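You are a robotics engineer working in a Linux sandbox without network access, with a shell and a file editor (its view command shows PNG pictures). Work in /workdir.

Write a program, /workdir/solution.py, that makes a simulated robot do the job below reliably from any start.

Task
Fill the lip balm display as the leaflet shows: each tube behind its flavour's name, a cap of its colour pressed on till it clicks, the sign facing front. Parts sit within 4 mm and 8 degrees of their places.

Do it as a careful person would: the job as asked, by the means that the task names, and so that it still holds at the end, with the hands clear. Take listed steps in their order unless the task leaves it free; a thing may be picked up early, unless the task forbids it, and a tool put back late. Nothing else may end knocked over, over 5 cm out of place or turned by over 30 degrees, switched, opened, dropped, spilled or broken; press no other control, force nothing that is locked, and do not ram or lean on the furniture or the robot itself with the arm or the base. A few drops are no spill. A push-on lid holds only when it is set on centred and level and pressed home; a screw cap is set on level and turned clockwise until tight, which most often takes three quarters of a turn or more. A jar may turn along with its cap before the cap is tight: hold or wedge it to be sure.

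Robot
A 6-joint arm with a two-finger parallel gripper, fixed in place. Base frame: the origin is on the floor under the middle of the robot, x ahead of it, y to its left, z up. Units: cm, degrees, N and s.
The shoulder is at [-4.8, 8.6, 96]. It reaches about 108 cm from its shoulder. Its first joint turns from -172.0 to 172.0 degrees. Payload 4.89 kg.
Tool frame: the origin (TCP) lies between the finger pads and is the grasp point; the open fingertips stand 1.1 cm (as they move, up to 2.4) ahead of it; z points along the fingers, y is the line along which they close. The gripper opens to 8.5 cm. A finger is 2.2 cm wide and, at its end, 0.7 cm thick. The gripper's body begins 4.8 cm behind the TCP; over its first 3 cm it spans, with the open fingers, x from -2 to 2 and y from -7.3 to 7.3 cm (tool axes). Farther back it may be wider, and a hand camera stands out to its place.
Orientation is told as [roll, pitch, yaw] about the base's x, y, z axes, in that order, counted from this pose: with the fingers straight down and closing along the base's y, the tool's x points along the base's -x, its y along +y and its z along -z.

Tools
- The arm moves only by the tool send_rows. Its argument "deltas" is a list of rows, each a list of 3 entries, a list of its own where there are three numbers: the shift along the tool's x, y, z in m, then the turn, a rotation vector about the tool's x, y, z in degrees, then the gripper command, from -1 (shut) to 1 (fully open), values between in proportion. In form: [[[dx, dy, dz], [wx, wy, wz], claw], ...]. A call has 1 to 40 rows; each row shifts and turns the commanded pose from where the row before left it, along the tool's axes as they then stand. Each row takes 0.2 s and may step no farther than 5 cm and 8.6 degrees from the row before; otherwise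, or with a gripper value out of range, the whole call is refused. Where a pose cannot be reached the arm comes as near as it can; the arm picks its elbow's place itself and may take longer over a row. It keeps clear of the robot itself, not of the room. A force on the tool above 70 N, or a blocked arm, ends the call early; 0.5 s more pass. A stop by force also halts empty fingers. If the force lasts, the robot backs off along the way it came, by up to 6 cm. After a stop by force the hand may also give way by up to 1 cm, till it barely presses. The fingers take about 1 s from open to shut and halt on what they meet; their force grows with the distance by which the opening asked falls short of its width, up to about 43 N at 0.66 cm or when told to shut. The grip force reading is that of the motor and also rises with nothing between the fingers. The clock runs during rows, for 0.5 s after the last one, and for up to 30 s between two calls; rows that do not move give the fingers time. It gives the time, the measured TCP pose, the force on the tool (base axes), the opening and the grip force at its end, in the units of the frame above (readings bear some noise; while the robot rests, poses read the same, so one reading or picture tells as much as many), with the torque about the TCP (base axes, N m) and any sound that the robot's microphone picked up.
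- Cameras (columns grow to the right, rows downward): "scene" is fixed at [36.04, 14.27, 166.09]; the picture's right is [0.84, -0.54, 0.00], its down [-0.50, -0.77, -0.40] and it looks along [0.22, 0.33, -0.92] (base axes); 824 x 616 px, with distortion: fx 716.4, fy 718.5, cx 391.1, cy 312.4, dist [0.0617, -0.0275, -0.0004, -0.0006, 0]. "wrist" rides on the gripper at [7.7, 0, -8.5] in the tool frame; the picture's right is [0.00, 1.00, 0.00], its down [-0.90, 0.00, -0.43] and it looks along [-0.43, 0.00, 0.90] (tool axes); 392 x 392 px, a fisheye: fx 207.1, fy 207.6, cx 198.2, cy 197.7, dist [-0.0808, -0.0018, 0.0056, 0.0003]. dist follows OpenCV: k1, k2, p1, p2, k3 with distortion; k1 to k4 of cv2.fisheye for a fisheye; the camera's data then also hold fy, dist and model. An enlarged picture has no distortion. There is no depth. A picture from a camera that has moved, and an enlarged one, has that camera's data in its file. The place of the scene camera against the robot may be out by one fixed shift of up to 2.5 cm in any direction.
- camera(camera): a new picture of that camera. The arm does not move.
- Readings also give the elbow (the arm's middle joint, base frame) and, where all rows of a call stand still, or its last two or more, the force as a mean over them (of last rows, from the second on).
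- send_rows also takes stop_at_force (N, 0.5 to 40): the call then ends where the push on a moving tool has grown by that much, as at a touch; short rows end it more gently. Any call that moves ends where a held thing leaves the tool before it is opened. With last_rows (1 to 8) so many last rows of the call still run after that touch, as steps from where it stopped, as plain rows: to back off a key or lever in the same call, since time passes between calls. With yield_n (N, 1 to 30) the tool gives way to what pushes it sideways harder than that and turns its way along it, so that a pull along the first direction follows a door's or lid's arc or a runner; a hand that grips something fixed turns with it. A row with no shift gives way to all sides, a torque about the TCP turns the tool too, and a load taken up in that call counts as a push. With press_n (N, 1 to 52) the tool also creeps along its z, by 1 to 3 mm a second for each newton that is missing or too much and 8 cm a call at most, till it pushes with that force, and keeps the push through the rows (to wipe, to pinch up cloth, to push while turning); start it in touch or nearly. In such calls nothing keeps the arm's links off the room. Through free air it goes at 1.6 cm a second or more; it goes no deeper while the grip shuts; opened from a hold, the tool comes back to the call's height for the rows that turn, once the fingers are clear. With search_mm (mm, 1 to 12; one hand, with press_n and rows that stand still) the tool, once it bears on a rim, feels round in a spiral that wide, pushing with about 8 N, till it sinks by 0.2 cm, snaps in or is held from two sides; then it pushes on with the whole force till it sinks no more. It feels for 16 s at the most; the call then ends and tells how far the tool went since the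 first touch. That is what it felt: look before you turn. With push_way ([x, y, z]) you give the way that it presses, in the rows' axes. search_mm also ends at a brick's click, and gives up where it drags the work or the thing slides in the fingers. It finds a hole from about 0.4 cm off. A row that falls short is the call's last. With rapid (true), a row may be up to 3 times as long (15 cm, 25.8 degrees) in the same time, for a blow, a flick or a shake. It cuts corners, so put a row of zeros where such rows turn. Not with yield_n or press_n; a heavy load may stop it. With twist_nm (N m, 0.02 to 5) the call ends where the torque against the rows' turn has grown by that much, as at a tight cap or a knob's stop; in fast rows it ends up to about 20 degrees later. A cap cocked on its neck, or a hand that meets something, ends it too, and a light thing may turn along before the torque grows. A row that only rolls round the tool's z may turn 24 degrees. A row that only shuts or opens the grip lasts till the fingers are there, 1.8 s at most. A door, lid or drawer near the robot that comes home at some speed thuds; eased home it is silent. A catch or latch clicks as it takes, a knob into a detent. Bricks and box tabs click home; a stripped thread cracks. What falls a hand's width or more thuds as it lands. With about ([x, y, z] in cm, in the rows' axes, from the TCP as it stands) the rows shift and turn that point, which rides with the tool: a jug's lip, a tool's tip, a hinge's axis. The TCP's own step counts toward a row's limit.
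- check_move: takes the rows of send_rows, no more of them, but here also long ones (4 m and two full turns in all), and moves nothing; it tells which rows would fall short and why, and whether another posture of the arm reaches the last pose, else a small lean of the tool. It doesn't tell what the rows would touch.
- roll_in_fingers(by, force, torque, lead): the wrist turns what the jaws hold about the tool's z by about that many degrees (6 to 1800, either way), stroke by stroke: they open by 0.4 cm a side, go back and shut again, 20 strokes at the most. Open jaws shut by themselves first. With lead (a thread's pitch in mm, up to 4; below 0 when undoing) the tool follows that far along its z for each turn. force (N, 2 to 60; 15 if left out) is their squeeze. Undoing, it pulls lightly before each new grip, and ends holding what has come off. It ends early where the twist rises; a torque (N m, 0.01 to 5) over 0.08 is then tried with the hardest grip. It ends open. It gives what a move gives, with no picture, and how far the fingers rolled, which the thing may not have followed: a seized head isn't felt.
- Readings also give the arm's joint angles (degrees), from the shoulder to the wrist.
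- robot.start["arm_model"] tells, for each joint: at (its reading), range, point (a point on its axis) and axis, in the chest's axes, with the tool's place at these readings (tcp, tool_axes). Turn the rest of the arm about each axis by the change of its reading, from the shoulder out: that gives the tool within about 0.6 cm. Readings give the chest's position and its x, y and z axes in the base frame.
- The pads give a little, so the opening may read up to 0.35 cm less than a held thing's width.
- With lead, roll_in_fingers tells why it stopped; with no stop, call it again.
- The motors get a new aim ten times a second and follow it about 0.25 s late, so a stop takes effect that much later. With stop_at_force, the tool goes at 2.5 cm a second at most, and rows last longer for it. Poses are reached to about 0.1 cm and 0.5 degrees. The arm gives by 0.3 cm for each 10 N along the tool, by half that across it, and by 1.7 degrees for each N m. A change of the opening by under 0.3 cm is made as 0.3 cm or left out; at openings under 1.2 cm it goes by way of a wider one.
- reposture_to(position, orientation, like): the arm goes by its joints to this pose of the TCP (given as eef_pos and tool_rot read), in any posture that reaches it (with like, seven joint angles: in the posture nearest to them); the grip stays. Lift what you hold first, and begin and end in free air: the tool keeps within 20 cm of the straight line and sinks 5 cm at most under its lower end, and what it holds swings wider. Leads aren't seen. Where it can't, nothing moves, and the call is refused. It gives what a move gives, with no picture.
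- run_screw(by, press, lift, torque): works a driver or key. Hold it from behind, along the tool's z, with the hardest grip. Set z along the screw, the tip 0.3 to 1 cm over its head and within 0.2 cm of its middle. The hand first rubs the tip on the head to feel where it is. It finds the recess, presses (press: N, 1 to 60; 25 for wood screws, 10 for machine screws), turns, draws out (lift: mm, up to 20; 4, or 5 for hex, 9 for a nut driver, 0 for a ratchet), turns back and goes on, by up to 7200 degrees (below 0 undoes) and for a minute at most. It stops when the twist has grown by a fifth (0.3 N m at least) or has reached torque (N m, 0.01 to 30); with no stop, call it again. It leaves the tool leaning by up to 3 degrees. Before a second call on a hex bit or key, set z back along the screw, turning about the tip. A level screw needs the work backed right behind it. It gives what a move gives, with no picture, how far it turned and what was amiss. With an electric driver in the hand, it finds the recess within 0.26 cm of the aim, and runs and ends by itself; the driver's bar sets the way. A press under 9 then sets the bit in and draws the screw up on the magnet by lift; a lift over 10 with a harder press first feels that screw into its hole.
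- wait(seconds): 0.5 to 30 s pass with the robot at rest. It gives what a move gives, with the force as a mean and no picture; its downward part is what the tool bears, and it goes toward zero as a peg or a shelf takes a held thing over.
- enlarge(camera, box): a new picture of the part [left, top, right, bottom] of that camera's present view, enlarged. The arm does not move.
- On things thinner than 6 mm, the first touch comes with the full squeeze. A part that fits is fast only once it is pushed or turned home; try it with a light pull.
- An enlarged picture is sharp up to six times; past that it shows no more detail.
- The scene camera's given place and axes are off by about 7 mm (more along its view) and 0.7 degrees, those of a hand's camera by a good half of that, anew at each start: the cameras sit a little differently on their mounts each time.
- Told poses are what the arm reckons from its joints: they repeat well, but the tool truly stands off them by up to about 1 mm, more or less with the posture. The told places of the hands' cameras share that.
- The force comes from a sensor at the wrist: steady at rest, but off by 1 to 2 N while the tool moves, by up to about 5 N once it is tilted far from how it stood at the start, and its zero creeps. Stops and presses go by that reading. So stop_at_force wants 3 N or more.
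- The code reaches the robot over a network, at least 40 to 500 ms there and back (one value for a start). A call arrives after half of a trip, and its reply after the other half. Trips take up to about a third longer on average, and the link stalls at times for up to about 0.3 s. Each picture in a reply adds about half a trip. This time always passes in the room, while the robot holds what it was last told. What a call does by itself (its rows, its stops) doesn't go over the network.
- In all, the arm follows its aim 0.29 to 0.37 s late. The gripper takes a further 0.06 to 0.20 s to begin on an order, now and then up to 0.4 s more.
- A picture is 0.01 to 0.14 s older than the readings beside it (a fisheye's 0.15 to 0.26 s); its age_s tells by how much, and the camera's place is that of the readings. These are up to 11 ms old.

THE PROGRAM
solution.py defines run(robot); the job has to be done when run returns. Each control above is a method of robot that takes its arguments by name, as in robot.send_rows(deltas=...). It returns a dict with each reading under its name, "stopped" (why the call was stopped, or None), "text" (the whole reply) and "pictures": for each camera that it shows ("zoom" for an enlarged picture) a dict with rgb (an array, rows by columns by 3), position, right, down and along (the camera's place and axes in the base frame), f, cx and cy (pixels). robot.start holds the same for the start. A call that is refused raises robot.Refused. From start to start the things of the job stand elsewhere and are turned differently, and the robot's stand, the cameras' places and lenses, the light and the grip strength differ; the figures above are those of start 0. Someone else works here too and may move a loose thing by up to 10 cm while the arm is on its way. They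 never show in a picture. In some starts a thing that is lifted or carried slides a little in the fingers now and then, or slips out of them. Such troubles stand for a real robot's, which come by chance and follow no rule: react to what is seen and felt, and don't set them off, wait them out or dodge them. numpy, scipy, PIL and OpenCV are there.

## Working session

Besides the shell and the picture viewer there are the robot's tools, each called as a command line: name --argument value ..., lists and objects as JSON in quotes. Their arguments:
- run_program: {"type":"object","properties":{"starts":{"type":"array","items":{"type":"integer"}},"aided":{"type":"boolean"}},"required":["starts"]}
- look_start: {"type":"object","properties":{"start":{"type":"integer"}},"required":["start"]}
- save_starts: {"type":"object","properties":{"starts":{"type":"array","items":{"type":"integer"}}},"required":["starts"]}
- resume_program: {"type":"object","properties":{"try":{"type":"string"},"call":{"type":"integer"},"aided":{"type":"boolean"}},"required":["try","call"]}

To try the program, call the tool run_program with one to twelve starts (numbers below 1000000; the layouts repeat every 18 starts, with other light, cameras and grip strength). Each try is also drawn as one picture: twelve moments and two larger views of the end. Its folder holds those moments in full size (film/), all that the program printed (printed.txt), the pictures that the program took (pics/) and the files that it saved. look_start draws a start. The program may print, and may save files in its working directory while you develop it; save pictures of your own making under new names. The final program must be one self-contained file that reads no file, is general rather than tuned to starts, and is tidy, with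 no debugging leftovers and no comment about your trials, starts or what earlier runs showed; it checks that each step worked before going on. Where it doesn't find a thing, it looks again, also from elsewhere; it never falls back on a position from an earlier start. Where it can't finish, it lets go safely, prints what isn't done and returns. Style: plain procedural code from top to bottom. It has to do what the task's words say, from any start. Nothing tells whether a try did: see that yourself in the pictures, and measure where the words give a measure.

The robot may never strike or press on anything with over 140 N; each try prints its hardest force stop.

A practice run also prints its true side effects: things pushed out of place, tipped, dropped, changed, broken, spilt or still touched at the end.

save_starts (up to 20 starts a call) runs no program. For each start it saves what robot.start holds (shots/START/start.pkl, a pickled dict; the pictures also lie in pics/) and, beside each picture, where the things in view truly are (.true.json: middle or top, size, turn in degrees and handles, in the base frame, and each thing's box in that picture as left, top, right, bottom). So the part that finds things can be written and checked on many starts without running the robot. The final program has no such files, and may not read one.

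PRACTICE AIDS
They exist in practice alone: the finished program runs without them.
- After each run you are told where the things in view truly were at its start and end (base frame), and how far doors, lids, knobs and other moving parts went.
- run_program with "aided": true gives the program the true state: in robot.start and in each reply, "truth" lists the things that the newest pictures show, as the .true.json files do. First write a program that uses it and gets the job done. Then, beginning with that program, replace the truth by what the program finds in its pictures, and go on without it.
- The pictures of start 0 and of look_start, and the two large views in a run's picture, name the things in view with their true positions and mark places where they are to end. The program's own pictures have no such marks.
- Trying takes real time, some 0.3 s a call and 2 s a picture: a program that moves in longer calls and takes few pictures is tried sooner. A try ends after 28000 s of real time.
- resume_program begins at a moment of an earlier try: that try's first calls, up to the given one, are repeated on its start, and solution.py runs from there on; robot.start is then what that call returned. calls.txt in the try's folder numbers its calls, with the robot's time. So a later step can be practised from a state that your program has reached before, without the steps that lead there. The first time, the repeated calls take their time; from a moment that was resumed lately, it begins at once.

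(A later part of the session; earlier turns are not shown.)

View /workdir/tmp/s.jpg

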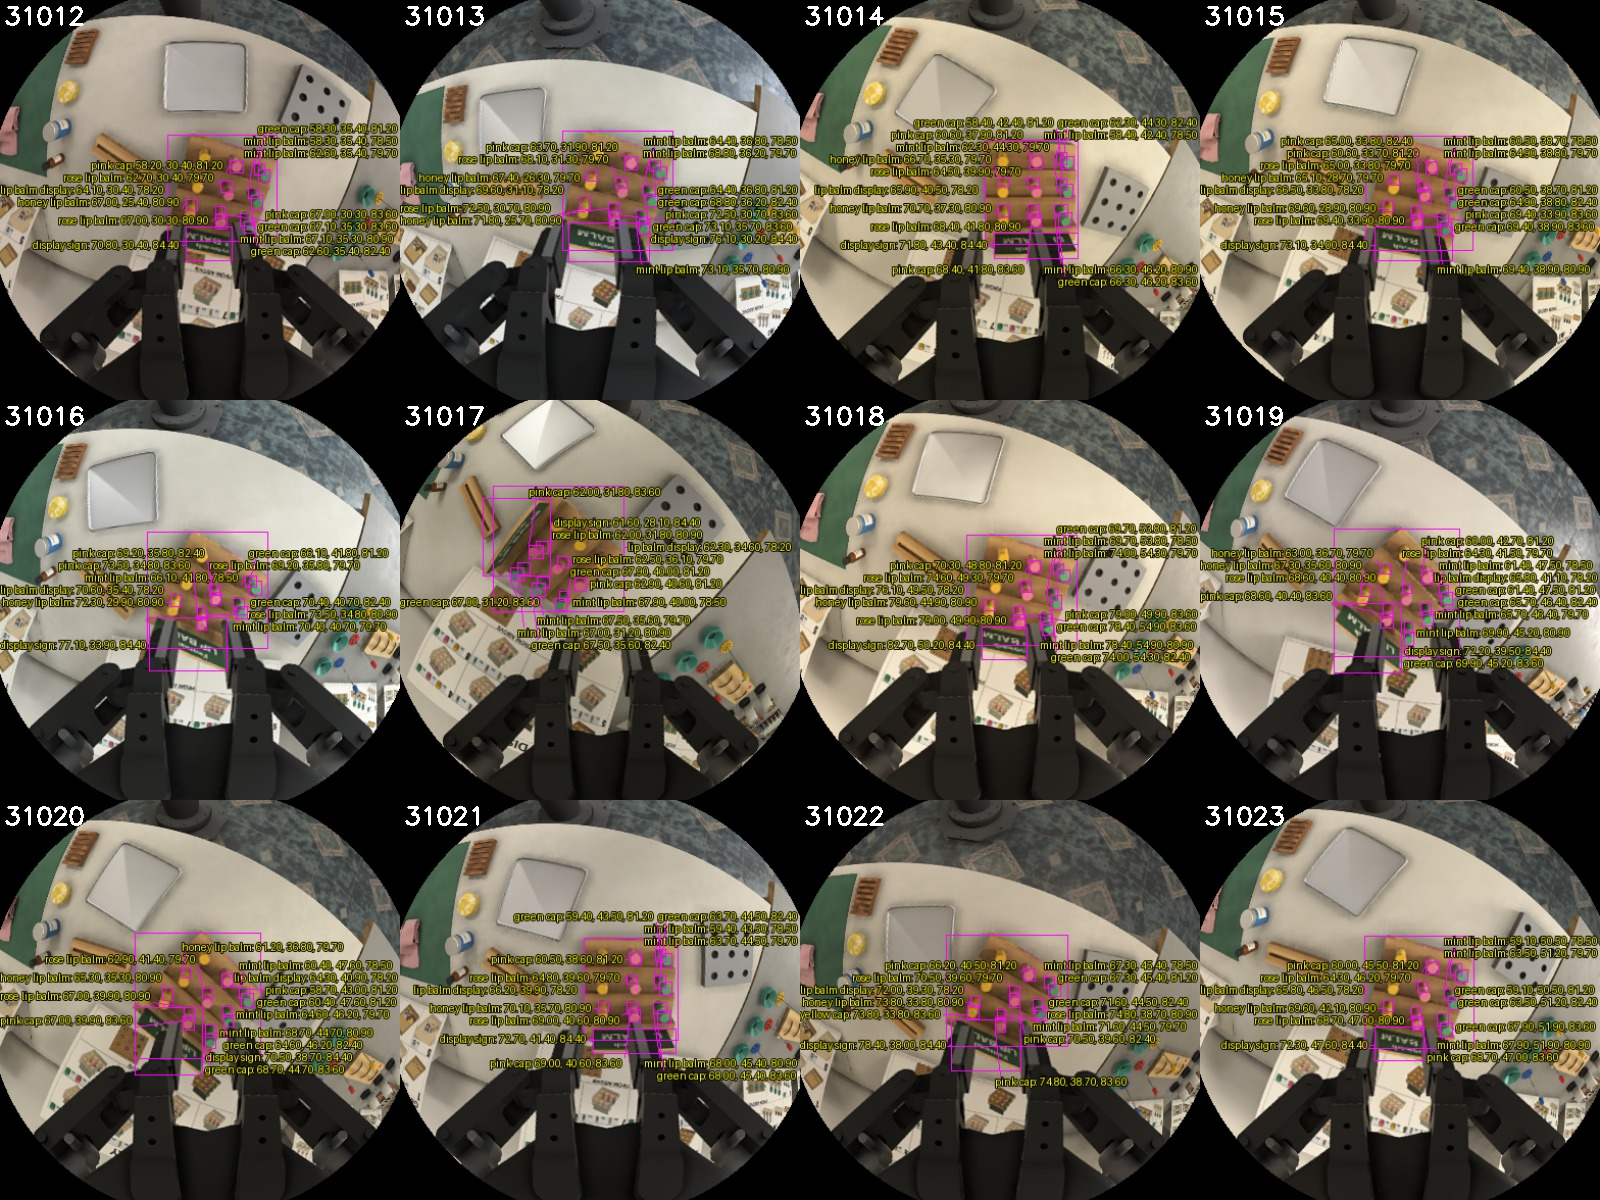

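View /workdir/tmp/s2.jpg

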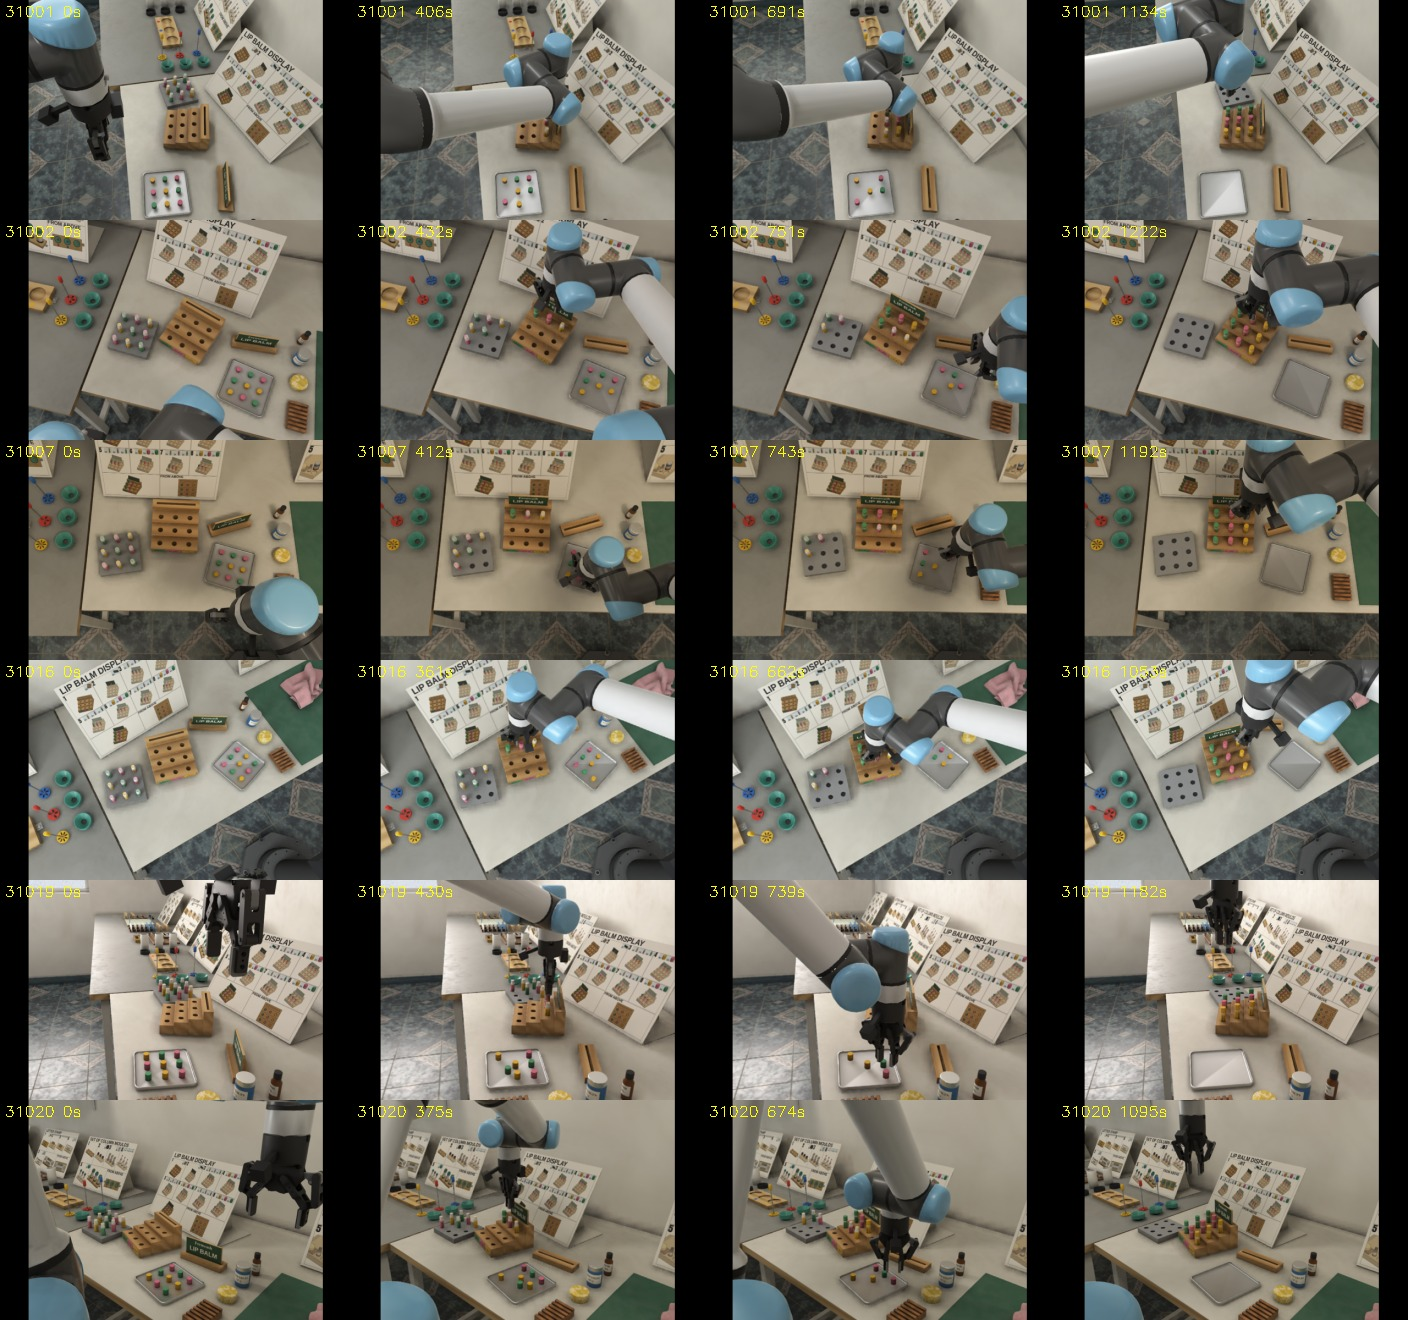

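```bash
cd /workdir; cmp solution.py runs/041_start31023/solution.py && cmp solution.py runs/040_start31000/solution.py && echo "same file as in the last 24 tries"; python3 -m py_compile solution.py && echo compiles; grep -nE "open\(|imread|imwrite|np\.load|pickle|truth|debug|TODO|trial |earlier run|sleep" solution.py | head; grep -n "print(" solution.py; cat runs/04[01]_*/printed.txt | cut -c1-110 | sort | uniq -c
```

```text
same file as in the last 24 tries
compiles
1144:            print(f"Trying again: {trouble}.")
1340:            print(f"Trying again: {trouble}.")
1392:        print(f"Stopped: {trouble}. Not done:",
1400:        print(f"The hand could not be taken clear: {trouble}.")
      1 Trying again: stopped in row 4: the force on the tool changed by as much as was asked; the commanded pose now 
      1 Trying again: stopped in row 6: the held thing left the tool; the commanded pose is now the measured one.
      1 Trying again: stopped in row 8: the held thing left the tool; the commanded pose is now the measured one.
      1 Trying again: the fingers missed a cap.
      1 Trying again: the honey cap is no longer where it was.
      3 Trying again: the mint cap is no longer where it was.
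      1 Trying again: the rose cap is no longer where it was.
```

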